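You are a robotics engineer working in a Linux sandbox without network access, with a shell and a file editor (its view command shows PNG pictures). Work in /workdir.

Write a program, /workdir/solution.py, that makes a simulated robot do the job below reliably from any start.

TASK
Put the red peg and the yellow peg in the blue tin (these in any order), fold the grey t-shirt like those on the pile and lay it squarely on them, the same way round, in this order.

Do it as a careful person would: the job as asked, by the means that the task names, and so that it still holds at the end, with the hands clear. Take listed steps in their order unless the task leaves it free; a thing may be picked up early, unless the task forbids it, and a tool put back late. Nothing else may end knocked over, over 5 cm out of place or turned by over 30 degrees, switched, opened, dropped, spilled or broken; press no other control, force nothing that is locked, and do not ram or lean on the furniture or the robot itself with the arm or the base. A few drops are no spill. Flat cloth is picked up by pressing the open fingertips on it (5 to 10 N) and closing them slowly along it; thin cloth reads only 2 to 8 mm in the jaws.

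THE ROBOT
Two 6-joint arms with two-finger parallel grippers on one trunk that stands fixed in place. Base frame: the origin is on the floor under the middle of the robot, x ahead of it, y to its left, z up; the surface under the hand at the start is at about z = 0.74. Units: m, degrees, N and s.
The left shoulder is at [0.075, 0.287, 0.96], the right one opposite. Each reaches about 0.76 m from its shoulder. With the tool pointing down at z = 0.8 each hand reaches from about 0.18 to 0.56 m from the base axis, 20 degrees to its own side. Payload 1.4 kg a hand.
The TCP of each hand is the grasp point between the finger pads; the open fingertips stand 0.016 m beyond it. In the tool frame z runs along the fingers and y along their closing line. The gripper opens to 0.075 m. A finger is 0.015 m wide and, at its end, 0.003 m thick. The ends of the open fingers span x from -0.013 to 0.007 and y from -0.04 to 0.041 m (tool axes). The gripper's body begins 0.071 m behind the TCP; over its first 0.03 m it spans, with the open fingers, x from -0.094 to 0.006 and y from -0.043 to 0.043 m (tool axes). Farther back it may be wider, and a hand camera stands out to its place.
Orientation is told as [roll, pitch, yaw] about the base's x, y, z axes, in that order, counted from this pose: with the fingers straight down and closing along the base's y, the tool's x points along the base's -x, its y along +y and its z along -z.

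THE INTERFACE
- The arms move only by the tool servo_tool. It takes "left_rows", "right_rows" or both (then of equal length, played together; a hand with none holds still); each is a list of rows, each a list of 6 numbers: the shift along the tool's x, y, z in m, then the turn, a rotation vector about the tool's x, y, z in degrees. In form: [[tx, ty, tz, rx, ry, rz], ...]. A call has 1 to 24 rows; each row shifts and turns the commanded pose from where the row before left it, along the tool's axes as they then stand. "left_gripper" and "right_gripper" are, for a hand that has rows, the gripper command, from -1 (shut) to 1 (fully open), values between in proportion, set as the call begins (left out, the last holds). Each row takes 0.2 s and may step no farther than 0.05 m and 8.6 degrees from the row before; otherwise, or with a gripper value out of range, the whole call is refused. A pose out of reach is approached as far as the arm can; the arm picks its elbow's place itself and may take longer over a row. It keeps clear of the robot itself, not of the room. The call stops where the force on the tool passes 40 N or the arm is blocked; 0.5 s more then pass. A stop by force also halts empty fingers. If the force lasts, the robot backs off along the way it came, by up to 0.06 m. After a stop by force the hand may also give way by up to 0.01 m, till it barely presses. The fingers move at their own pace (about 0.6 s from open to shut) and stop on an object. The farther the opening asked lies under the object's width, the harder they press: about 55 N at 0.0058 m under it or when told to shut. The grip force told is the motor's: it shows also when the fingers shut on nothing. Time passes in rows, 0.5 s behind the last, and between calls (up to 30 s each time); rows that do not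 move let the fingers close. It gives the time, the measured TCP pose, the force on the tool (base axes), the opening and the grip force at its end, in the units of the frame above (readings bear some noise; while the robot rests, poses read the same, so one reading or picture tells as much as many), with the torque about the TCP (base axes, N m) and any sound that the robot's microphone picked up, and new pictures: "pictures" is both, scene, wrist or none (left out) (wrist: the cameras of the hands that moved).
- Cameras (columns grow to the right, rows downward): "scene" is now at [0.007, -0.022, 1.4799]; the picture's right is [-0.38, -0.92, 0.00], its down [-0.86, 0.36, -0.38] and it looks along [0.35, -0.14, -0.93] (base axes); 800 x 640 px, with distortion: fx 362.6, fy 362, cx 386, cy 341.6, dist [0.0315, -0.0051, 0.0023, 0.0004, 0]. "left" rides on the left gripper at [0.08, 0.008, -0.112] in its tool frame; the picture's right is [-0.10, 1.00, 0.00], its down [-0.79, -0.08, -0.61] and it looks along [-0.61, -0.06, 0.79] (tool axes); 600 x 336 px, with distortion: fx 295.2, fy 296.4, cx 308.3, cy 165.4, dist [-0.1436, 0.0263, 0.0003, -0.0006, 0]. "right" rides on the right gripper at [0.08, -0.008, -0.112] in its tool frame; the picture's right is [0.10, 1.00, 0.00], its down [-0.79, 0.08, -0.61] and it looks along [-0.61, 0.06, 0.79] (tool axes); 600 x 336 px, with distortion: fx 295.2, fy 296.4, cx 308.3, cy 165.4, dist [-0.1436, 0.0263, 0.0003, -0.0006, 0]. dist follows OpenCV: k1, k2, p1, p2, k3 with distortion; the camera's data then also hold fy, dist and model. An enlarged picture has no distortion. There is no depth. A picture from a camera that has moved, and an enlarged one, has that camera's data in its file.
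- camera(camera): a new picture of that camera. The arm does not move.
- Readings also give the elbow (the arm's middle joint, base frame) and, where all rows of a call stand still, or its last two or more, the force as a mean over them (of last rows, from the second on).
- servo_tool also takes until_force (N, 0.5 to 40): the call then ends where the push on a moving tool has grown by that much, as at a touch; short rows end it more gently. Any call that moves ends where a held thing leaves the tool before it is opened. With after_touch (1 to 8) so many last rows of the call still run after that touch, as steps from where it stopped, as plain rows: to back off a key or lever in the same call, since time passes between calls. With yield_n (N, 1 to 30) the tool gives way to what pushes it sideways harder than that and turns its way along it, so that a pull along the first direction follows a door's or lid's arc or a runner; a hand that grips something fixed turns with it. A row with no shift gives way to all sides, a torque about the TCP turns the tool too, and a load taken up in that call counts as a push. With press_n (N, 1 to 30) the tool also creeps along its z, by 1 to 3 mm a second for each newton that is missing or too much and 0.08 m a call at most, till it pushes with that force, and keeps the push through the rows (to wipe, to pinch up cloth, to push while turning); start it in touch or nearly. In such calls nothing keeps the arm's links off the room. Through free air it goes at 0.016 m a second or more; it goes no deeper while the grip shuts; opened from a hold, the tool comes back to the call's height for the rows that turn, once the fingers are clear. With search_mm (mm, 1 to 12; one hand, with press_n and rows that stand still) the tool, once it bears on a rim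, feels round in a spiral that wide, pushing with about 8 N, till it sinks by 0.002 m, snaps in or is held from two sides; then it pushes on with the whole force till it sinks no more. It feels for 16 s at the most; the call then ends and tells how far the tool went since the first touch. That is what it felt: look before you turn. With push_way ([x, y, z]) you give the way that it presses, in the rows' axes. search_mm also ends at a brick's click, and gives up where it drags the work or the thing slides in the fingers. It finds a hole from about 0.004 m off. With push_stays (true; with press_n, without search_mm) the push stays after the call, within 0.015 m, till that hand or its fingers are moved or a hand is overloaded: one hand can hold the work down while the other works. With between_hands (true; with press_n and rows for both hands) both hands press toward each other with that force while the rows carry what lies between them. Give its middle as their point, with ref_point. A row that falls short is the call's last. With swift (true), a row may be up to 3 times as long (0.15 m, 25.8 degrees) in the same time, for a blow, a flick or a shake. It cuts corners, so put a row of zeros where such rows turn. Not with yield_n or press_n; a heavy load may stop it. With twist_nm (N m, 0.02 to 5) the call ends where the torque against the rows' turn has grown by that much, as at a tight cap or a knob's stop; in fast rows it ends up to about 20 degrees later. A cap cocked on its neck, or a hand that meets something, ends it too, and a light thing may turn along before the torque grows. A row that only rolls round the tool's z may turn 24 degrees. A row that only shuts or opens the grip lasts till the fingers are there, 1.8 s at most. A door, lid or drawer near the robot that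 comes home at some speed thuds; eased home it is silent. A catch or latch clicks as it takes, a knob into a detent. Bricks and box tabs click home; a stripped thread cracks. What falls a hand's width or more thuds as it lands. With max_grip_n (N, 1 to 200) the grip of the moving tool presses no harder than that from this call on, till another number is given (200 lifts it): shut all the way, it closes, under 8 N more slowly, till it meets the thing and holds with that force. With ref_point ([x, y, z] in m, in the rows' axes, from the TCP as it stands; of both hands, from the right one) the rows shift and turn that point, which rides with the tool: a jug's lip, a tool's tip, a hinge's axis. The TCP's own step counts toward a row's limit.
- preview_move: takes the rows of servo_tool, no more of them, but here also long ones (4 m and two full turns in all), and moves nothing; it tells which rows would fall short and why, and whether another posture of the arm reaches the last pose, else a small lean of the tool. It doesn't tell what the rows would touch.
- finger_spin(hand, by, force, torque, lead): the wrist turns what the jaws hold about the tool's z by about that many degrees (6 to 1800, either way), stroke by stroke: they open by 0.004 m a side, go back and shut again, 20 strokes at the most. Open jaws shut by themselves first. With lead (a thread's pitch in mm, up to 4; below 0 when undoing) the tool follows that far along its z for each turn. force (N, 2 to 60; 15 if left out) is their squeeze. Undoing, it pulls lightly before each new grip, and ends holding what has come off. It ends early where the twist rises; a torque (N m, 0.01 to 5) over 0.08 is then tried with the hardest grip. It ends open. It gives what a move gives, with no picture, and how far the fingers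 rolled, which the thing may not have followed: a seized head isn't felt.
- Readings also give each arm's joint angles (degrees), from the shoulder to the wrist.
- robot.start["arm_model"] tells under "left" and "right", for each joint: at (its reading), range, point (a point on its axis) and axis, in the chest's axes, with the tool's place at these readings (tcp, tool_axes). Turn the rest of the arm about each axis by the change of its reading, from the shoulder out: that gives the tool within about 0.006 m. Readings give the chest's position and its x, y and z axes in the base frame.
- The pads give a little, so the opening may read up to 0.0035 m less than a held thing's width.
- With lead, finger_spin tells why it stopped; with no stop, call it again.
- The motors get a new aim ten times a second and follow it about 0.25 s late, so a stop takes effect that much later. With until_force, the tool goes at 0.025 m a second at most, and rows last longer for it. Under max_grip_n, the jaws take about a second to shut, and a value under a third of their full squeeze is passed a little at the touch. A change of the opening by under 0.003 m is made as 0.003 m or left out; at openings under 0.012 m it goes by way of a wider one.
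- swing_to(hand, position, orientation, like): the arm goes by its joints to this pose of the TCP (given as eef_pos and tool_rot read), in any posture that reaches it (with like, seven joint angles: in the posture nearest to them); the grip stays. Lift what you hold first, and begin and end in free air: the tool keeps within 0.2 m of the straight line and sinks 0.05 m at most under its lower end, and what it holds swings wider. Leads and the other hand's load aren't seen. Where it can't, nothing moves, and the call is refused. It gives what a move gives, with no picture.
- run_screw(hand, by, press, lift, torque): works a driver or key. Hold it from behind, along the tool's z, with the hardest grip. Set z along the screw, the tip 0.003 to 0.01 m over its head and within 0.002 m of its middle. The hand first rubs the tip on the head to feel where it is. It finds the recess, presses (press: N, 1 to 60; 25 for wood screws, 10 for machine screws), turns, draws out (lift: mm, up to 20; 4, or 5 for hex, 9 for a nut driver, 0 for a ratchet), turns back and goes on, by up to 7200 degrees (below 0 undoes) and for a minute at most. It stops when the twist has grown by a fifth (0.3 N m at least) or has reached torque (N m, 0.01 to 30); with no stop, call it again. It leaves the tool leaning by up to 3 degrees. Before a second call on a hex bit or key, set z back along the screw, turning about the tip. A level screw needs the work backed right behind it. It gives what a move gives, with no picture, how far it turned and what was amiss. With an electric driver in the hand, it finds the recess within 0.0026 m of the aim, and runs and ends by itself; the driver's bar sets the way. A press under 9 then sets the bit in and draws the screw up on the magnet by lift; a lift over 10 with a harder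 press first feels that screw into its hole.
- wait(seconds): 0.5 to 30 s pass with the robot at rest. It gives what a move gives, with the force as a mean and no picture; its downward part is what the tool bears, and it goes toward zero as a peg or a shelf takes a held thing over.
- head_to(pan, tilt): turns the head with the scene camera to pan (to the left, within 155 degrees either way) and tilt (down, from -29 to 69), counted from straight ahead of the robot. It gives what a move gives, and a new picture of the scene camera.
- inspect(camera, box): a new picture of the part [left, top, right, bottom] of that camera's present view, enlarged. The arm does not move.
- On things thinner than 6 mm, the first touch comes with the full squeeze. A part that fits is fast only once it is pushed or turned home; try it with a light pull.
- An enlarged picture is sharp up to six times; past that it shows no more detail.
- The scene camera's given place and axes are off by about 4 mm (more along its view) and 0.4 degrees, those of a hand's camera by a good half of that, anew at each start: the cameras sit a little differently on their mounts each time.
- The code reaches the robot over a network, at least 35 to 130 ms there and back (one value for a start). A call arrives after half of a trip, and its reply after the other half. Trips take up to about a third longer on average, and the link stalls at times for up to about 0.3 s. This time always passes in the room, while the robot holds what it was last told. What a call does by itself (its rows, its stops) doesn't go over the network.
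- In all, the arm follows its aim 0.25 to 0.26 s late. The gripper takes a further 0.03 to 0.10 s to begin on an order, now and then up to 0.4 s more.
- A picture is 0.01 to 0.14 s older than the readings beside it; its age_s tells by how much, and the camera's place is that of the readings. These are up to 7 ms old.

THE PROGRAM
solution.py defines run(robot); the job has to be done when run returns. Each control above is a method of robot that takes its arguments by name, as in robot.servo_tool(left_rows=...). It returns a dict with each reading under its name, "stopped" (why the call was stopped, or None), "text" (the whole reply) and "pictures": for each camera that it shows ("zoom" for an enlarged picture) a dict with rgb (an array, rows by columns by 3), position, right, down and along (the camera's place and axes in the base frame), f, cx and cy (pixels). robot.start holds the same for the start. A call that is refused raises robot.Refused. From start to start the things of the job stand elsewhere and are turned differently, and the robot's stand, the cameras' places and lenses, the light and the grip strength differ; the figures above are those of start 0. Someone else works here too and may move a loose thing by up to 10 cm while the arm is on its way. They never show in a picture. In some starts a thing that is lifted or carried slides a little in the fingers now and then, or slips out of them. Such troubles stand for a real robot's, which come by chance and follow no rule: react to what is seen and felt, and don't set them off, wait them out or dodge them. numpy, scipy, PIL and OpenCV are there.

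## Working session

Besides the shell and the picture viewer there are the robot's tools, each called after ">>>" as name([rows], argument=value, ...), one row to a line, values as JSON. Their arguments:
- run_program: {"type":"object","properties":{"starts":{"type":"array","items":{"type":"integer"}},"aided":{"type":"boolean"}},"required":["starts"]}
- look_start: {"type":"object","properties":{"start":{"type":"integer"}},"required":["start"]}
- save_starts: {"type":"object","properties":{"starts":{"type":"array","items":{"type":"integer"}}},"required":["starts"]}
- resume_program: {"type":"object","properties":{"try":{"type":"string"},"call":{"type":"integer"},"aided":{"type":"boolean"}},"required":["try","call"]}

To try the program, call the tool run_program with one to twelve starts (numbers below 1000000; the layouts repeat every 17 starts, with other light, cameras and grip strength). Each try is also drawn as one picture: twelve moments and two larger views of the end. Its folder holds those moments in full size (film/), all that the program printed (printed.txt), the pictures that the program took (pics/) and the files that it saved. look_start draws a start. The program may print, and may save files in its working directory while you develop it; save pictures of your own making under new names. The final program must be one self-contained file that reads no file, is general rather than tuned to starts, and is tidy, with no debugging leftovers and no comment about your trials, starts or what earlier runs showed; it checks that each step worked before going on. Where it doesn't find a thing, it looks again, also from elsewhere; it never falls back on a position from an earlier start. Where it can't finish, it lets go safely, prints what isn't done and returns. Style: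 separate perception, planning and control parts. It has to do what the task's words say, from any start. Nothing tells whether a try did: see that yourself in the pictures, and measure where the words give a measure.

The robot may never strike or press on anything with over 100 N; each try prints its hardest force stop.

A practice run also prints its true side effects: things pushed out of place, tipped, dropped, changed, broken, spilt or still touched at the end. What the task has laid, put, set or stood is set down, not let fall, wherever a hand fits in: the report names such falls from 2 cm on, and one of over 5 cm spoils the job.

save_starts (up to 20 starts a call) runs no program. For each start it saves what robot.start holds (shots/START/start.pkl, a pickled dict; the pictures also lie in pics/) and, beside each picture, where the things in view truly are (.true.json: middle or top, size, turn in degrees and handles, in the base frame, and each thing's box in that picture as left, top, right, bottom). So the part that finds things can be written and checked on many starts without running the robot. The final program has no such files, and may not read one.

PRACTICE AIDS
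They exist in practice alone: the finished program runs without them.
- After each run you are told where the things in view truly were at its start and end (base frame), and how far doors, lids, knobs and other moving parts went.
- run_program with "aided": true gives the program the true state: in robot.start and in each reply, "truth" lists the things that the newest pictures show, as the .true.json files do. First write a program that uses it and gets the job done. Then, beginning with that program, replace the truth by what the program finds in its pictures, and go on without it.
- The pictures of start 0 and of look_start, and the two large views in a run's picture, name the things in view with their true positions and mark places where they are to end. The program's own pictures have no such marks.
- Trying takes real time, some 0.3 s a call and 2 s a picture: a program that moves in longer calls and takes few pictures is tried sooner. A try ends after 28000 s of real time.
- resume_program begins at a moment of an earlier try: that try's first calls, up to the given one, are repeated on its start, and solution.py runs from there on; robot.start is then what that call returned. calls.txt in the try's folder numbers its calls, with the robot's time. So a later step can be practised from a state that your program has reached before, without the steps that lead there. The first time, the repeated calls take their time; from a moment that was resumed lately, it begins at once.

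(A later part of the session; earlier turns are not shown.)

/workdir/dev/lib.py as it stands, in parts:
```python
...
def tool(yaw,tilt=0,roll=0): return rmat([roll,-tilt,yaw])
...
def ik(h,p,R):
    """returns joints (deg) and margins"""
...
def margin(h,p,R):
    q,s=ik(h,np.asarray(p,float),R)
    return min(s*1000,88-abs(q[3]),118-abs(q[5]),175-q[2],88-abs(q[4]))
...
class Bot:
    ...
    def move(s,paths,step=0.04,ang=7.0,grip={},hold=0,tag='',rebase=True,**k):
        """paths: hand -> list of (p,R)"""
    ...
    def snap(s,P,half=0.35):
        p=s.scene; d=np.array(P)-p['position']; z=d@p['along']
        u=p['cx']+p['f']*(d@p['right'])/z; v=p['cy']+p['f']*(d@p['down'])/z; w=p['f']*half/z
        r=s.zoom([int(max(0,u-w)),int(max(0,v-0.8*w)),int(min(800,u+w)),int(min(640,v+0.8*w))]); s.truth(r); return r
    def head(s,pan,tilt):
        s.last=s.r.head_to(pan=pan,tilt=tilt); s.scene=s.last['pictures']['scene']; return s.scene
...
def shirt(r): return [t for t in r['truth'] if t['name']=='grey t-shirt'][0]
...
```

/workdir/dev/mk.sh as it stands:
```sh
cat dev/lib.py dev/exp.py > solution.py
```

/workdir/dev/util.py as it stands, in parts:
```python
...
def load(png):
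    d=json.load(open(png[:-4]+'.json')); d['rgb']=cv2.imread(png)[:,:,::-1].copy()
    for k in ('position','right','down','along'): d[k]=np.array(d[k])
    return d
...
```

View /workdir/start0/pics/000_scene.png

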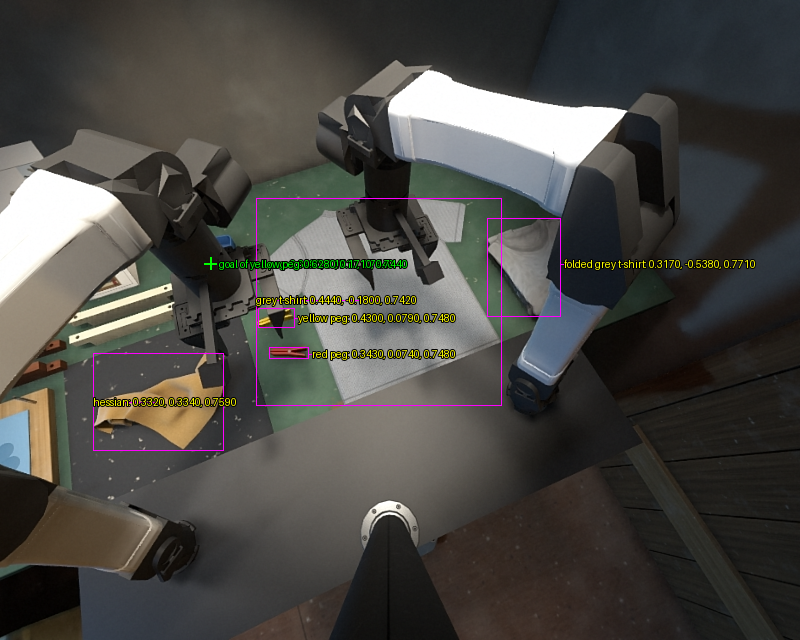

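```bash
cd /workdir && cat > dev/list.py <<'E'
import json,glob,numpy as np
for s in range(17):
    T={}
    for f in glob.glob(f'shots/{s}/pics/*.true.json'):
        for t in json.load(open(f))['things']: T[t['name']]=t
    o=f'{s:2d} '
    sh=T.get('grey t-shirt'); o+='x0 %.3f yc %.2f | '%(sh['own_corners'][0][0],sh['neck'][1])
    for n in ('red peg','yellow peg','peg tin'):
        t=T.get(n)
        if not t: o+=n+' none | '; continue
        c=np.array(t.get('centre',t.get('top')))[:2]; d=c-[0.06,0.3]; az=np.degrees(np.arctan2(d[1],d[0]))
        o+='%s (%.3f,%.3f) r%.3f az%4.0f rel%4.0f | '%(n[:3],*c,np.linalg.norm(d),az,(t['yaw']-az+90)%180-90)
    t=T.get('folded grey t-shirt')
    if t: o+='pile (%.3f,%.3f) %d'%(*t['centre'][:2],t['yaw']+90)
    print(o)
E
python dev/list.py
cat > dev/exp.py <<'E'
def run(robot):
    b=Bot(robot)
    b.move({'left':[([0.25,0.42,1.0],tool(20,10))]*2,'right':[([0.24,-0.48,1.0],tool(-40,10)),([0.07,-0.57,0.98],tool(-88,10))]},tag='park')
    b.head(-20,62)
    s=shirt(b.last); x0=s['own_corners'][0][0]; y0=s['neck'][1]
    log=dict(truth=b.last['truth'],scene=b.scene)
    log['shirt']=b.snap([x0+0.25,y0,0.74],0.36)['pictures']['zoom']
    log['pile']=b.snap([0.36,-0.54,0.78],0.25)['pictures']['zoom']
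    log['pegs']=b.snap([x0+0.3,y0+0.3,0.74],0.28)['pictures']['zoom']
    pickle.dump(log,open('log.pkl','wb'))
E
sh dev/mk.sh; python -c "
import sys; sys.path.insert(0,'dev')
from lib import *
print(ik('right',np.array([0.07,-0.57,0.98]),tool(-88,10)), margin('right',[0.07,-0.57,0.98],tool(-88,10)))"
```

```text
 0 x0 0.184 yc -0.18 | red (0.343,0.074) r0.362 az -39 rel -73 | yel (0.430,0.079) r0.431 az -31 rel -59 | peg (0.628,0.171) r0.582 az -13 rel -89 | pile (0.317,-0.538) -1
 1 x0 0.234 yc -0.13 | red (0.329,0.105) r0.332 az -36 rel   1 | yel (0.476,0.113) r0.456 az -24 rel -41 | peg (0.618,0.217) r0.564 az  -8 rel  86 | 
 2 x0 0.234 yc -0.13 | red (0.373,0.106) r0.368 az -32 rel -82 | yel (0.466,0.129) r0.441 az -23 rel -50 | peg (0.744,0.129) r0.705 az -14 rel -88 | pile (0.404,-0.501) -3
 3 x0 0.184 yc -0.08 | red (0.313,0.151) r0.294 az -30 rel -55 | yel (0.406,0.149) r0.378 az -24 rel -68 | peg (0.655,0.287) r0.595 az  -1 rel  86 | 
 4 x0 0.184 yc -0.18 | red (0.332,0.068) r0.358 az -40 rel  10 | yel (0.440,0.090) r0.434 az -29 rel -60 | peg (0.622,0.171) r0.577 az -13 rel -82 | 
 5 x0 0.184 yc -0.18 | red (0.237,0.036) r0.318 az -56 rel  31 | yel (0.376,0.063) r0.395 az -37 rel -53 | peg (0.586,0.180) r0.540 az -13 rel -84 | pile (0.390,-0.578) 1
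 6 x0 0.184 yc -0.18 | red (0.344,0.055) r0.375 az -41 rel -39 | yel (0.417,0.078) r0.420 az -32 rel -41 | peg (0.644,0.169) r0.599 az -13 rel -64 | 
 7 x0 0.184 yc -0.23 | red (0.335,0.014) r0.397 az -46 rel -75 | yel (0.402,0.022) r0.441 az -39 rel -47 | peg (0.688,0.079) r0.666 az -19 rel  84 | pile (0.367,-0.623) -11
 8 x0 0.284 yc -0.13 | red (0.429,0.123) r0.409 az -26 rel -73 | yel (0.501,0.135) r0.471 az -21 rel -68 | peg (0.797,0.155) r0.751 az -11 rel -46 | 
 9 x0 0.184 yc -0.18 | red (0.312,0.053) r0.353 az -44 rel -31 | yel (0.450,0.089) r0.443 az -28 rel -56 | peg (0.662,0.122) r0.628 az -16 rel -74 | pile (0.317,-0.498) 2
10 x0 0.184 yc -0.13 | red (0.286,0.092) r0.307 az -43 rel  10 | yel (0.377,0.097) r0.376 az -33 rel -62 | peg (0.635,0.219) r0.581 az  -8 rel  79 | pile (0.322,-0.505) 10
11 x0 0.234 yc -0.13 | red (0.355,0.135) r0.338 az -29 rel -88 | yel (0.467,0.122) r0.444 az -24 rel -86 | peg (0.729,0.190) r0.678 az  -9 rel -65 | 
12 x0 0.184 yc -0.13 | red (0.316,0.176) r0.284 az -26 rel  42 | yel (0.539,0.223) r0.485 az  -9 rel -42 | peg (0.668,0.206) r0.615 az  -9 rel  75 | 
13 x0 0.234 yc -0.13 | red (0.319,0.139) r0.305 az -32 rel   8 | yel (0.423,0.103) r0.413 az -28 rel -50 | peg (0.698,0.186) r0.648 az -10 rel -75 | 
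14 x0 0.184 yc -0.18 | red (0.333,0.051) r0.369 az -42 rel -49 | yel (0.411,0.062) r0.424 az -34 rel -25 | peg (0.627,0.185) r0.579 az -11 rel -69 | pile (0.344,-0.562) 12
15 x0 0.234 yc -0.18 | red (0.365,0.068) r0.383 az -37 rel -68 | yel (0.456,0.092) r0.447 az -28 rel -48 | peg (0.695,0.151) r0.652 az -13 rel -79 | 
16 x0 0.184 yc -0.18 | red (0.305,0.068) r0.337 az -43 rel -57 | yel (0.429,0.077) r0.431 az -31 rel -63 | peg (0.618,0.170) r0.573 az -13 rel -61 | 
(array([-87.8851,  -0.0978, 103.7927,  66.3052,  -0.02  ,  -0.1132]), np.float64(0.15121008492639643)) 21.694844292201168
```

>>> run_program(starts=[0,1,2,3,4,5,6,7,8], aided=true)

```text
start 0: the program ran to its end; ended at 5 s after 5 calls; force stops 0; side effects: none; picture: runs/024_start0/film.png
truly, at the start (base frame, m): red peg middle [0.343, 0.074, 0.748], turned -112.0 degrees; peg tin top [0.628, 0.171, 0.744], turned -102.0 degrees; yellow peg middle [0.43, 0.079, 0.748], turned -90.0 degrees; grey t-shirt middle [0.444, -0.18, 0.742], its own corners (two of the hem, then the upper outer ends) [[0.184, -0.362, 0.742], [0.184, 0.002, 0.743], [0.571, 0.095, 0.743], [0.571, -0.455, 0.743]], the middle of its top edge [0.668, -0.18, 0.742], 100% lying open; hessian middle [0.332, 0.334, 0.759], its own corners [[0.314, 0.443, 0.743], [0.346, 0.346, 0.743], [0.417, 0.236, 0.743], [0.229, 0.319, 0.743]], 35% lying open; folded grey t-shirt middle [0.317, -0.538, 0.771], turned -91.0 degrees
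truly, at the end (base frame, m): red peg middle [0.343, 0.074, 0.748], turned -112.0 degrees; peg tin top [0.628, 0.171, 0.744], turned -102.0 degrees; yellow peg middle [0.43, 0.079, 0.748], turned -90.0 degrees; grey t-shirt middle [0.444, -0.18, 0.742], its own corners (two of the hem, then the upper outer ends) [[0.184, -0.362, 0.742], [0.184, 0.002, 0.743], [0.571, 0.095, 0.743], [0.571, -0.455, 0.743]], the middle of its top edge [0.668, -0.18, 0.742], 100% lying open; hessian middle [0.332, 0.334, 0.759], its own corners [[0.314, 0.443, 0.743], [0.346, 0.346, 0.743], [0.417, 0.236, 0.743], [0.229, 0.319, 0.743]], 35% lying open; folded grey t-shirt middle [0.317, -0.538, 0.771], turned -91.0 degrees; folded grey t-shirt middle [0.326, -0.547, 0.75], turned -93.0 degrees; short fence middle [0.53, 0.37, 0.758], turned -90.0 degrees; long fence middle [0.495, 0.635, 0.759], turned -90.0 degrees; short fence middle [0.58, 0.37, 0.758], turned -90.0 degrees; long fence middle [0.545, 0.635, 0.758], turned -90.0 degrees
   TRUTH {'top_z': 0.747, 'own_corners': [[0.184, -0.362, 0.742], [0.184, 0.002, 0.743], [0.571, 0.095, 0.743], [0.571, -0.455, 0.743]], 'lies_open': 1.0, 'neck': [0.668, -0.18, 0.742]}
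   TRUTH {'top_z': 0.747, 'own_corners': [[0.184, -0.362, 0.742], [0.184, 0.002, 0.743], [0.571, 0.095, 0.743], [0.571, -0.455, 0.743]], 'lies_open': 1.0, 'neck': [0.668, -0.18, 0.742]}
   TRUTH {'top_z': 0.747, 'own_corners': [[0.184, -0.362, 0.742], [0.184, 0.002, 0.743], [0.571, 0.095, 0.743], [0.571, -0.455, 0.743]], 'lies_open': 1.0, 'neck': [0.668, -0.18, 0.742]}

start 1: the program ran to its end; ended at 6 s after 5 calls; force stops 0; side effects: none; picture: runs/024_start1/film.png
truly, at the start (base frame, m): red peg middle [0.329, 0.105, 0.748], turned 145.0 degrees; peg tin top [0.618, 0.217, 0.744], turned -102.0 degrees; yellow peg middle [0.476, 0.113, 0.748], turned -65.0 degrees; grey t-shirt middle [0.494, -0.13, 0.742], its own corners (two of the hem, then the upper outer ends) [[0.234, -0.312, 0.742], [0.234, 0.052, 0.743], [0.621, 0.145, 0.743], [0.621, -0.405, 0.743]], the middle of its top edge [0.718, -0.13, 0.742], 100% lying open; hessian middle [0.382, 0.384, 0.759], its own corners [[0.364, 0.493, 0.743], [0.396, 0.396, 0.743], [0.467, 0.286, 0.743], [0.279, 0.369, 0.743]], 35% lying open; long fence middle [0.545, 0.685, 0.759], turned -90.0 degrees; short fence middle [0.58, 0.42, 0.758], turned -90.0 degrees; long fence middle [0.595, 0.685, 0.758], turned -90.0 degrees; short fence middle [0.63, 0.42, 0.758], turned -90.0 degrees
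truly, at the end (base frame, m): red peg middle [0.329, 0.105, 0.748], turned 145.0 degrees; peg tin top [0.618, 0.217, 0.744], turned -102.0 degrees; yellow peg middle [0.476, 0.113, 0.748], turned -65.0 degrees; grey t-shirt middle [0.494, -0.13, 0.742], its own corners (two of the hem, then the upper outer ends) [[0.234, -0.312, 0.742], [0.234, 0.052, 0.743], [0.621, 0.145, 0.743], [0.621, -0.405, 0.743]], the middle of its top edge [0.718, -0.13, 0.742], 100% lying open; hessian middle [0.382, 0.384, 0.759], its own corners [[0.364, 0.493, 0.743], [0.396, 0.396, 0.743], [0.467, 0.286, 0.743], [0.279, 0.369, 0.743]], 35% lying open; folded grey t-shirt middle [0.389, -0.505, 0.771], turned -81.0 degrees; folded grey t-shirt middle [0.403, -0.504, 0.75], turned -83.0 degrees; short fence middle [0.58, 0.42, 0.758], turned -90.0 degrees; short fence middle [0.63, 0.42, 0.758], turned -90.0 degrees
   TRUTH {'top_z': 0.747, 'own_corners': [[0.234, -0.312, 0.742], [0.234, 0.052, 0.743], [0.621, 0.145, 0.743], [0.621, -0.405, 0.743]], 'lies_open': 1.0, 'neck': [0.718, -0.13, 0.742]}
   TRUTH {'top_z': 0.747, 'own_corners': [[0.234, -0.312, 0.742], [0.234, 0.052, 0.743], [0.621, 0.145, 0.743], [0.621, -0.405, 0.743]], 'lies_open': 1.0, 'neck': [0.718, -0.13, 0.742]}
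   TRUTH {'top_z': 0.747, 'own_corners': [[0.234, -0.312, 0.742], [0.234, 0.052, 0.743], [0.621, 0.145, 0.743], [0.621, -0.405, 0.743]], 'lies_open': 1.0, 'neck': [0.718, -0.13, 0.742]}

start 2: the program ran to its end; ended at 5 s after 5 calls; force stops 0; side effects: none; picture: runs/024_start2/film.png
truly, at the start (base frame, m): red peg middle [0.373, 0.106, 0.748], turned -114.0 degrees; peg tin top [0.744, 0.129, 0.744], turned -102.0 degrees; yellow peg middle [0.466, 0.129, 0.748], turned -73.0 degrees; grey t-shirt middle [0.494, -0.13, 0.742], its own corners (two of the hem, then the upper outer ends) [[0.234, -0.312, 0.742], [0.234, 0.052, 0.743], [0.621, 0.145, 0.743], [0.621, -0.405, 0.743]], the middle of its top edge [0.718, -0.13, 0.742], 100% lying open; hessian middle [0.382, 0.384, 0.759], its own corners [[0.364, 0.493, 0.743], [0.396, 0.396, 0.743], [0.467, 0.286, 0.743], [0.279, 0.369, 0.743]], 35% lying open; folded grey t-shirt middle [0.404, -0.501, 0.771], turned -93.0 degrees
truly, at the end (base frame, m): red peg middle [0.373, 0.106, 0.748], turned -114.0 degrees; peg tin top [0.744, 0.129, 0.744], turned -102.0 degrees; yellow peg middle [0.466, 0.129, 0.748], turned -73.0 degrees; grey t-shirt middle [0.494, -0.13, 0.742], its own corners (two of the hem, then the upper outer ends) [[0.234, -0.312, 0.742], [0.234, 0.052, 0.743], [0.621, 0.145, 0.743], [0.621, -0.405, 0.743]], the middle of its top edge [0.718, -0.13, 0.742], 100% lying open; hessian middle [0.382, 0.384, 0.759], its own corners [[0.364, 0.493, 0.743], [0.396, 0.396, 0.743], [0.467, 0.286, 0.743], [0.279, 0.369, 0.743]], 35% lying open; folded grey t-shirt middle [0.404, -0.501, 0.771], turned -93.0 degrees; folded grey t-shirt middle [0.413, -0.512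, 0.75], turned -96.0 degrees; short fence middle [0.58, 0.42, 0.758], turned -90.0 degrees
   TRUTH {'top_z': 0.747, 'own_corners': [[0.234, -0.312, 0.742], [0.234, 0.052, 0.743], [0.621, 0.145, 0.743], [0.621, -0.405, 0.743]], 'lies_open': 1.0, 'neck': [0.718, -0.13, 0.742]}
   TRUTH {'top_z': 0.747, 'own_corners': [[0.234, -0.312, 0.742], [0.234, 0.052, 0.743], [0.621, 0.145, 0.743], [0.621, -0.405, 0.743]], 'lies_open': 1.0, 'neck': [0.718, -0.13, 0.742]}
   TRUTH {'top_z': 0.747, 'own_corners': [[0.234, -0.312, 0.742], [0.234, 0.052, 0.743], [0.621, 0.145, 0.743], [0.621, -0.405, 0.743]], 'lies_open': 1.0, 'neck': [0.718, -0.13, 0.742]}

start 3: the program ran to its end; ended at 6 s after 5 calls; force stops 0; side effects: none; picture: runs/024_start3/film.png
truly, at the start (base frame, m): red peg middle [0.313, 0.151, 0.748], turned -85.0 degrees; peg tin top [0.655, 0.287, 0.744], turned -95.0 degrees; yellow peg middle [0.406, 0.149, 0.748], turned -92.0 degrees; grey t-shirt middle [0.444, -0.08, 0.742], its own corners (two of the hem, then the upper outer ends) [[0.184, -0.262, 0.742], [0.184, 0.102, 0.743], [0.571, 0.195, 0.743], [0.571, -0.355, 0.743]], the middle of its top edge [0.668, -0.08, 0.742], 100% lying open; hessian middle [0.332, 0.434, 0.759], its own corners [[0.314, 0.543, 0.743], [0.346, 0.446, 0.743], [0.417, 0.336, 0.743], [0.229, 0.419, 0.743]], 35% lying open; short fence middle [0.53, 0.47, 0.758], turned -90.0 degrees; blue tin middle [0.655, 0.287, 0.757], turned -95.0 degrees; short fence middle [0.58, 0.47, 0.758], turned -90.0 degrees
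truly, at the end (base frame, m): red peg middle [0.313, 0.151, 0.748], turned -85.0 degrees; peg tin top [0.655, 0.287, 0.744], turned -95.0 degrees; yellow peg middle [0.406, 0.149, 0.748], turned -92.0 degrees; grey t-shirt middle [0.444, -0.08, 0.742], its own corners (two of the hem, then the upper outer ends) [[0.184, -0.262, 0.742], [0.184, 0.102, 0.743], [0.571, 0.195, 0.743], [0.571, -0.355, 0.743]], the middle of its top edge [0.668, -0.08, 0.742], 100% lying open; hessian middle [0.332, 0.434, 0.759], its own corners [[0.314, 0.543, 0.743], [0.346, 0.446, 0.743], [0.417, 0.336, 0.743], [0.229, 0.419, 0.743]], 35% lying open; folded grey t-shirt middle [0.34, -0.455, 0.771], turned -88.0 degrees; folded grey t-shirt middle [0.349, -0.461, 0.75], turned -91.0 degrees; short fence middle [0.53, 0.47, 0.758], turned -90.0 degrees; short fence middle [0.58, 0.47, 0.758], turned -90.0 degrees
   TRUTH {'top_z': 0.747, 'own_corners': [[0.184, -0.262, 0.742], [0.184, 0.102, 0.743], [0.571, 0.195, 0.743], [0.571, -0.355, 0.743]], 'lies_open': 1.0, 'neck': [0.668, -0.08, 0.742]}
   TRUTH {'top_z': 0.747, 'own_corners': [[0.184, -0.262, 0.742], [0.184, 0.102, 0.743], [0.571, 0.195, 0.743], [0.571, -0.355, 0.743]], 'lies_open': 1.0, 'neck': [0.668, -0.08, 0.742]}
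   TRUTH {'top_z': 0.747, 'own_corners': [[0.184, -0.262, 0.742], [0.184, 0.102, 0.743], [0.571, 0.195, 0.743], [0.571, -0.355, 0.743]], 'lies_open': 1.0, 'neck': [0.668, -0.08, 0.742]}

start 4: the program ran to its end; ended at 5 s after 5 calls; force stops 0; side effects: none; picture: runs/024_start4/film.png
truly, at the start (base frame, m): red peg middle [0.332, 0.068, 0.748], turned -30.0 degrees; peg tin top [0.622, 0.171, 0.744], turned -95.0 degrees; yellow peg middle [0.44, 0.09, 0.748], turned -89.0 degrees; grey t-shirt middle [0.444, -0.18, 0.742], its own corners (two of the hem, then the upper outer ends) [[0.184, -0.362, 0.742], [0.184, 0.002, 0.743], [0.571, 0.095, 0.743], [0.571, -0.455, 0.743]], the middle of its top edge [0.668, -0.18, 0.742], 100% lying open; hessian middle [0.332, 0.334, 0.759], its own corners [[0.314, 0.443, 0.743], [0.346, 0.346, 0.743], [0.417, 0.236, 0.743], [0.229, 0.319, 0.743]], 35% lying open; blue tin middle [0.622, 0.171, 0.757], turned -95.0 degrees; short fence middle [0.53, 0.37, 0.758], turned -90.0 degrees; short fence middle [0.58, 0.37, 0.758], turned -90.0 degrees
truly, at the end (base frame, m): red peg middle [0.332, 0.068, 0.748], turned -30.0 degrees; peg tin top [0.622, 0.171, 0.744], turned -95.0 degrees; yellow peg middle [0.44, 0.09, 0.748], turned -89.0 degrees; grey t-shirt middle [0.444, -0.18, 0.742], its own corners (two of the hem, then the upper outer ends) [[0.184, -0.362, 0.742], [0.184, 0.002, 0.743], [0.571, 0.095, 0.743], [0.571, -0.455, 0.743]], the middle of its top edge [0.668, -0.18, 0.742], 100% lying open; hessian middle [0.332, 0.334, 0.759], its own corners [[0.314, 0.443, 0.743], [0.346, 0.346, 0.743], [0.417, 0.236, 0.743], [0.229, 0.319, 0.743]], 35% lying open; short fence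 middle [0.53, 0.37, 0.758], turned -90.0 degrees; folded grey t-shirt middle [0.384, -0.571, 0.771], turned -89.0 degrees; folded grey t-shirt middle [0.393, -0.578, 0.75], turned -92.0 degrees; long fence middle [0.495, 0.635, 0.759], turned -90.0 degrees; short fence middle [0.58, 0.37, 0.758], turned -90.0 degrees; long fence middle [0.545, 0.635, 0.758], turned -90.0 degrees
   TRUTH {'top_z': 0.747, 'own_corners': [[0.184, -0.362, 0.742], [0.184, 0.002, 0.743], [0.571, 0.095, 0.743], [0.571, -0.455, 0.743]], 'lies_open': 1.0, 'neck': [0.668, -0.18, 0.742]}
   TRUTH {'top_z': 0.747, 'own_corners': [[0.184, -0.362, 0.742], [0.184, 0.002, 0.743], [0.571, 0.095, 0.743], [0.571, -0.455, 0.743]], 'lies_open': 1.0, 'neck': [0.668, -0.18, 0.742]}
   TRUTH {'top_z': 0.747, 'own_corners': [[0.184, -0.362, 0.742], [0.184, 0.002, 0.743], [0.571, 0.095, 0.743], [0.571, -0.455, 0.743]], 'lies_open': 1.0, 'neck': [0.668, -0.18, 0.742]}

start 5: the program ran to its end; ended at 5 s after 5 calls; force stops 0; side effects: none; picture: runs/024_start5/film.png
truly, at the start (base frame, m): red peg middle [0.237, 0.036, 0.748], turned -25.0 degrees; peg tin top [0.586, 0.18, 0.744], turned -97.0 degrees; yellow peg middle [0.376, 0.063, 0.748], turned -90.0 degrees; grey t-shirt middle [0.444, -0.18, 0.742], its own corners (two of the hem, then the upper outer ends) [[0.184, -0.362, 0.742], [0.184, 0.002, 0.743], [0.571, 0.095, 0.743], [0.571, -0.455, 0.743]], the middle of its top edge [0.668, -0.18, 0.742], 100% lying open; hessian middle [0.332, 0.334, 0.759], its own corners [[0.314, 0.443, 0.743], [0.346, 0.346, 0.743], [0.417, 0.236, 0.743], [0.229, 0.319, 0.743]], 35% lying open; blue tin middle [0.586, 0.18, 0.757], turned -97.0 degrees; short fence middle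 [0.53, 0.37, 0.758], turned -90.0 degrees; short fence middle [0.58, 0.37, 0.758], turned -90.0 degrees; folded grey t-shirt middle [0.39, -0.578, 0.771], turned -89.0 degrees
truly, at the end (base frame, m): red peg middle [0.237, 0.036, 0.748], turned -25.0 degrees; peg tin top [0.586, 0.18, 0.744], turned -97.0 degrees; yellow peg middle [0.376, 0.063, 0.748], turned -90.0 degrees; grey t-shirt middle [0.444, -0.18, 0.742], its own corners (two of the hem, then the upper outer ends) [[0.184, -0.362, 0.742], [0.184, 0.002, 0.743], [0.571, 0.095, 0.743], [0.571, -0.455, 0.743]], the middle of its top edge [0.668, -0.18, 0.742], 100% lying open; hessian middle [0.332, 0.334, 0.759], its own corners [[0.314, 0.443, 0.743], [0.346, 0.346, 0.743], [0.417, 0.236, 0.743], [0.229, 0.319, 0.743]], 35% lying open; short fence middle [0.53, 0.37, 0.758], turned -90.0 degrees; folded grey t-shirt middle [0.39, -0.578, 0.771], turned -89.0 degrees; folded grey t-shirt middle [0.4, -0.586, 0.75], turned -92.0 degrees; long fence middle [0.495, 0.635, 0.759], turned -90.0 degrees; short fence middle [0.58, 0.37, 0.758], turned -90.0 degrees; long fence middle [0.545, 0.635, 0.758], turned -90.0 degrees
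   TRUTH {'top_z': 0.747, 'own_corners': [[0.184, -0.362, 0.742], [0.184, 0.002, 0.743], [0.571, 0.095, 0.743], [0.571, -0.455, 0.743]], 'lies_open': 1.0, 'neck': [0.668, -0.18, 0.742]}
   TRUTH {'top_z': 0.747, 'own_corners': [[0.184, -0.362, 0.742], [0.184, 0.002, 0.743], [0.571, 0.095, 0.743], [0.571, -0.455, 0.743]], 'lies_open': 1.0, 'neck': [0.668, -0.18, 0.742]}
   TRUTH {'top_z': 0.747, 'own_corners': [[0.184, -0.362, 0.742], [0.184, 0.002, 0.743], [0.571, 0.095, 0.743], [0.571, -0.455, 0.743]], 'lies_open': 1.0, 'neck': [0.668, -0.18, 0.742]}

start 6: the program ran to its end; ended at 5 s after 5 calls; force stops 0; side effects: none; picture: runs/024_start6/film.png
truly, at the start (base frame, m): red peg middle [0.344, 0.055, 0.748], turned -80.0 degrees; peg tin top [0.644, 0.169, 0.744], turned -77.0 degrees; yellow peg middle [0.417, 0.078, 0.748], turned -73.0 degrees; grey t-shirt middle [0.444, -0.18, 0.742], its own corners (two of the hem, then the upper outer ends) [[0.184, -0.362, 0.742], [0.184, 0.002, 0.743], [0.571, 0.095, 0.743], [0.571, -0.455, 0.743]], the middle of its top edge [0.668, -0.18, 0.742], 100% lying open; hessian middle [0.332, 0.334, 0.759], its own corners [[0.314, 0.443, 0.743], [0.346, 0.346, 0.743], [0.417, 0.236, 0.743], [0.229, 0.319, 0.743]], 35% lying open; short fence middle [0.53, 0.37, 0.758], turned -90.0 degrees; blue tin middle [0.644, 0.169, 0.757], turned -77.0 degrees; short fence middle [0.58, 0.37, 0.758], turned -90.0 degrees
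truly, at the end (base frame, m): red peg middle [0.344, 0.055, 0.748], turned -80.0 degrees; peg tin top [0.644, 0.169, 0.744], turned -77.0 degrees; yellow peg middle [0.417, 0.078, 0.748], turned -73.0 degrees; grey t-shirt middle [0.444, -0.18, 0.742], its own corners (two of the hem, then the upper outer ends) [[0.184, -0.362, 0.742], [0.184, 0.002, 0.743], [0.571, 0.095, 0.743], [0.571, -0.455, 0.743]], the middle of its top edge [0.668, -0.18, 0.742], 100% lying open; hessian middle [0.332, 0.334, 0.759], its own corners [[0.314, 0.443, 0.743], [0.346, 0.346, 0.743], [0.417, 0.236, 0.743], [0.229, 0.319, 0.743]], 35% lying open; folded grey t-shirt middle [0.33, -0.547, 0.771], turned -104.0 degrees; folded grey t-shirt middle [0.338, -0.56, 0.75], turned -107.0 degrees; short fence middle [0.53, 0.37, 0.758], turned -90.0 degrees; short fence middle [0.58, 0.37, 0.758], turned -90.0 degrees; long fence middle [0.495, 0.635, 0.759], turned -90.0 degrees; long fence middle [0.545, 0.635, 0.758], turned -90.0 degrees
   TRUTH {'top_z': 0.747, 'own_corners': [[0.184, -0.362, 0.742], [0.184, 0.002, 0.743], [0.571, 0.095, 0.743], [0.571, -0.455, 0.743]], 'lies_open': 1.0, 'neck': [0.668, -0.18, 0.742]}
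   TRUTH {'top_z': 0.747, 'own_corners': [[0.184, -0.362, 0.742], [0.184, 0.002, 0.743], [0.571, 0.095, 0.743], [0.571, -0.455, 0.743]], 'lies_open': 1.0, 'neck': [0.668, -0.18, 0.742]}
   TRUTH {'top_z': 0.747, 'own_corners': [[0.184, -0.362, 0.742], [0.184, 0.002, 0.743], [0.571, 0.095, 0.743], [0.571, -0.455, 0.743]], 'lies_open': 1.0, 'neck': [0.668, -0.18, 0.742]}

start 7: the program ran to its end; ended at 5 s after 5 calls; force stops 0; side effects: none; picture: runs/024_start7/film.png
truly, at the start (base frame, m): red peg middle [0.335, 0.014, 0.748], turned -121.0 degrees; peg tin top [0.688, 0.079, 0.744], turned -115.0 degrees; yellow peg middle [0.402, 0.022, 0.748], turned -86.0 degrees; grey t-shirt middle [0.444, -0.23, 0.742], its own corners (two of the hem, then the upper outer ends) [[0.184, -0.412, 0.742], [0.184, -0.048, 0.743], [0.571, 0.045, 0.743], [0.571, -0.505, 0.743]], the middle of its top edge [0.668, -0.23, 0.742], 100% lying open; long fence middle [0.495, 0.585, 0.759], turned -90.0 degrees; hessian middle [0.332, 0.284, 0.759], its own corners [[0.314, 0.393, 0.743], [0.346, 0.296, 0.743], [0.417, 0.186, 0.743], [0.229, 0.269, 0.743]], 35% lying open; long fence middle [0.545, 0.585, 0.758], turned -90.0 degrees; short fence middle [0.53, 0.32, 0.758], turned -90.0 degrees; short fence middle [0.58, 0.32, 0.758], turned -90.0 degrees; casting frame leaflet middle [0.734, 0.505, 0.873], turned -90.0 degrees; folded grey t-shirt middle [0.359, -0.607, 0.771], turned -99.0 degrees; folded grey t-shirt middle [0.367, -0.623, 0.75], turned -101.0 degrees
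truly, at the end (base frame, m): red peg middle [0.335, 0.014, 0.748], turned -121.0 degrees; peg tin top [0.688, 0.079, 0.744], turned -115.0 degrees; yellow peg middle [0.402, 0.022, 0.748], turned -86.0 degrees; grey t-shirt middle [0.444, -0.23, 0.742], its own corners (two of the hem, then the upper outer ends) [[0.184, -0.412, 0.742], [0.184, -0.048, 0.743], [0.571, 0.045, 0.743], [0.571, -0.505, 0.743]], the middle of its top edge [0.668, -0.23, 0.742], 100% lying open; hessian middle [0.332, 0.284, 0.759], its own corners [[0.314, 0.393, 0.743], [0.346, 0.296, 0.743], [0.417, 0.186, 0.743], [0.229, 0.269, 0.743]], 35% lying open; folded grey t-shirt middle [0.359, -0.607, 0.771], turned -99.0 degrees; folded grey t-shirt middle [0.367, -0.623, 0.75], turned -101.0 degrees; long fence middle [0.495, 0.585, 0.759], turned -90.0 degrees; short fence middle [0.53, 0.32, 0.758], turned -90.0 degrees; long fence middle [0.545, 0.585, 0.758], turned -90.0 degrees; short fence middle [0.58, 0.32, 0.758], turned -90.0 degrees
   TRUTH {'top_z': 0.747, 'own_corners': [[0.184, -0.412, 0.742], [0.184, -0.048, 0.743], [0.571, 0.045, 0.743], [0.571, -0.505, 0.743]], 'lies_open': 1.0, 'neck': [0.668, -0.23, 0.742]}
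   TRUTH {'top_z': 0.747, 'own_corners': [[0.184, -0.412, 0.742], [0.184, -0.048, 0.743], [0.571, 0.045, 0.743], [0.571, -0.505, 0.743]], 'lies_open': 1.0, 'neck': [0.668, -0.23, 0.742]}
   TRUTH {'top_z': 0.747, 'own_corners': [[0.184, -0.412, 0.742], [0.184, -0.048, 0.743], [0.571, 0.045, 0.743], [0.571, -0.505, 0.743]], 'lies_open': 1.0, 'neck': [0.668, -0.23, 0.742]}

start 8: the program ran to its end; ended at 5 s after 5 calls; force stops 0; side effects: none; picture: runs/024_start8/film.png
truly, at the start (base frame, m): red peg middle [0.429, 0.123, 0.748], turned -99.0 degrees; peg tin top [0.797, 0.155, 0.744], turned -57.0 degrees; yellow peg middle [0.501, 0.135, 0.748], turned -89.0 degrees; grey t-shirt middle [0.544, -0.13, 0.742], its own corners (two of the hem, then the upper outer ends) [[0.284, -0.312, 0.742], [0.284, 0.052, 0.743], [0.671, 0.145, 0.743], [0.671, -0.405, 0.743]], the middle of its top edge [0.768, -0.13, 0.742], 100% lying open; hessian middle [0.432, 0.384, 0.759], its own corners [[0.414, 0.493, 0.743], [0.446, 0.396, 0.743], [0.517, 0.286, 0.743], [0.329, 0.369, 0.743]], 35% lying open
truly, at the end (base frame, m): red peg middle [0.429, 0.123, 0.748], turned -99.0 degrees; peg tin top [0.797, 0.155, 0.744], turned -57.0 degrees; yellow peg middle [0.501, 0.135, 0.748], turned -89.0 degrees; grey t-shirt middle [0.544, -0.13, 0.742], its own corners (two of the hem, then the upper outer ends) [[0.284, -0.312, 0.742], [0.284, 0.052, 0.743], [0.671, 0.145, 0.743], [0.671, -0.405, 0.743]], the middle of its top edge [0.768, -0.13, 0.742], 100% lying open; hessian middle [0.432, 0.384, 0.759], its own corners [[0.414, 0.493, 0.743], [0.446, 0.396, 0.743], [0.517, 0.286, 0.743], [0.329, 0.369, 0.743]], 35% lying open; folded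 grey t-shirt middle [0.411, -0.484, 0.771], turned -96.0 degrees; folded grey t-shirt middle [0.419, -0.498, 0.75], turned -98.0 degrees
   TRUTH {'top_z': 0.747, 'own_corners': [[0.284, -0.312, 0.742], [0.284, 0.052, 0.743], [0.671, 0.145, 0.743], [0.671, -0.405, 0.743]], 'lies_open': 1.0, 'neck': [0.768, -0.13, 0.742]}
   TRUTH {'top_z': 0.747, 'own_corners': [[0.284, -0.312, 0.742], [0.284, 0.052, 0.743], [0.671, 0.145, 0.743], [0.671, -0.405, 0.743]], 'lies_open': 1.0, 'neck': [0.768, -0.13, 0.742]}
   TRUTH {'top_z': 0.747, 'own_corners': [[0.284, -0.312, 0.742], [0.284, 0.052, 0.743], [0.671, 0.145, 0.743], [0.671, -0.405, 0.743]], 'lies_open': 1.0, 'neck': [0.768, -0.13, 0.742]}
```

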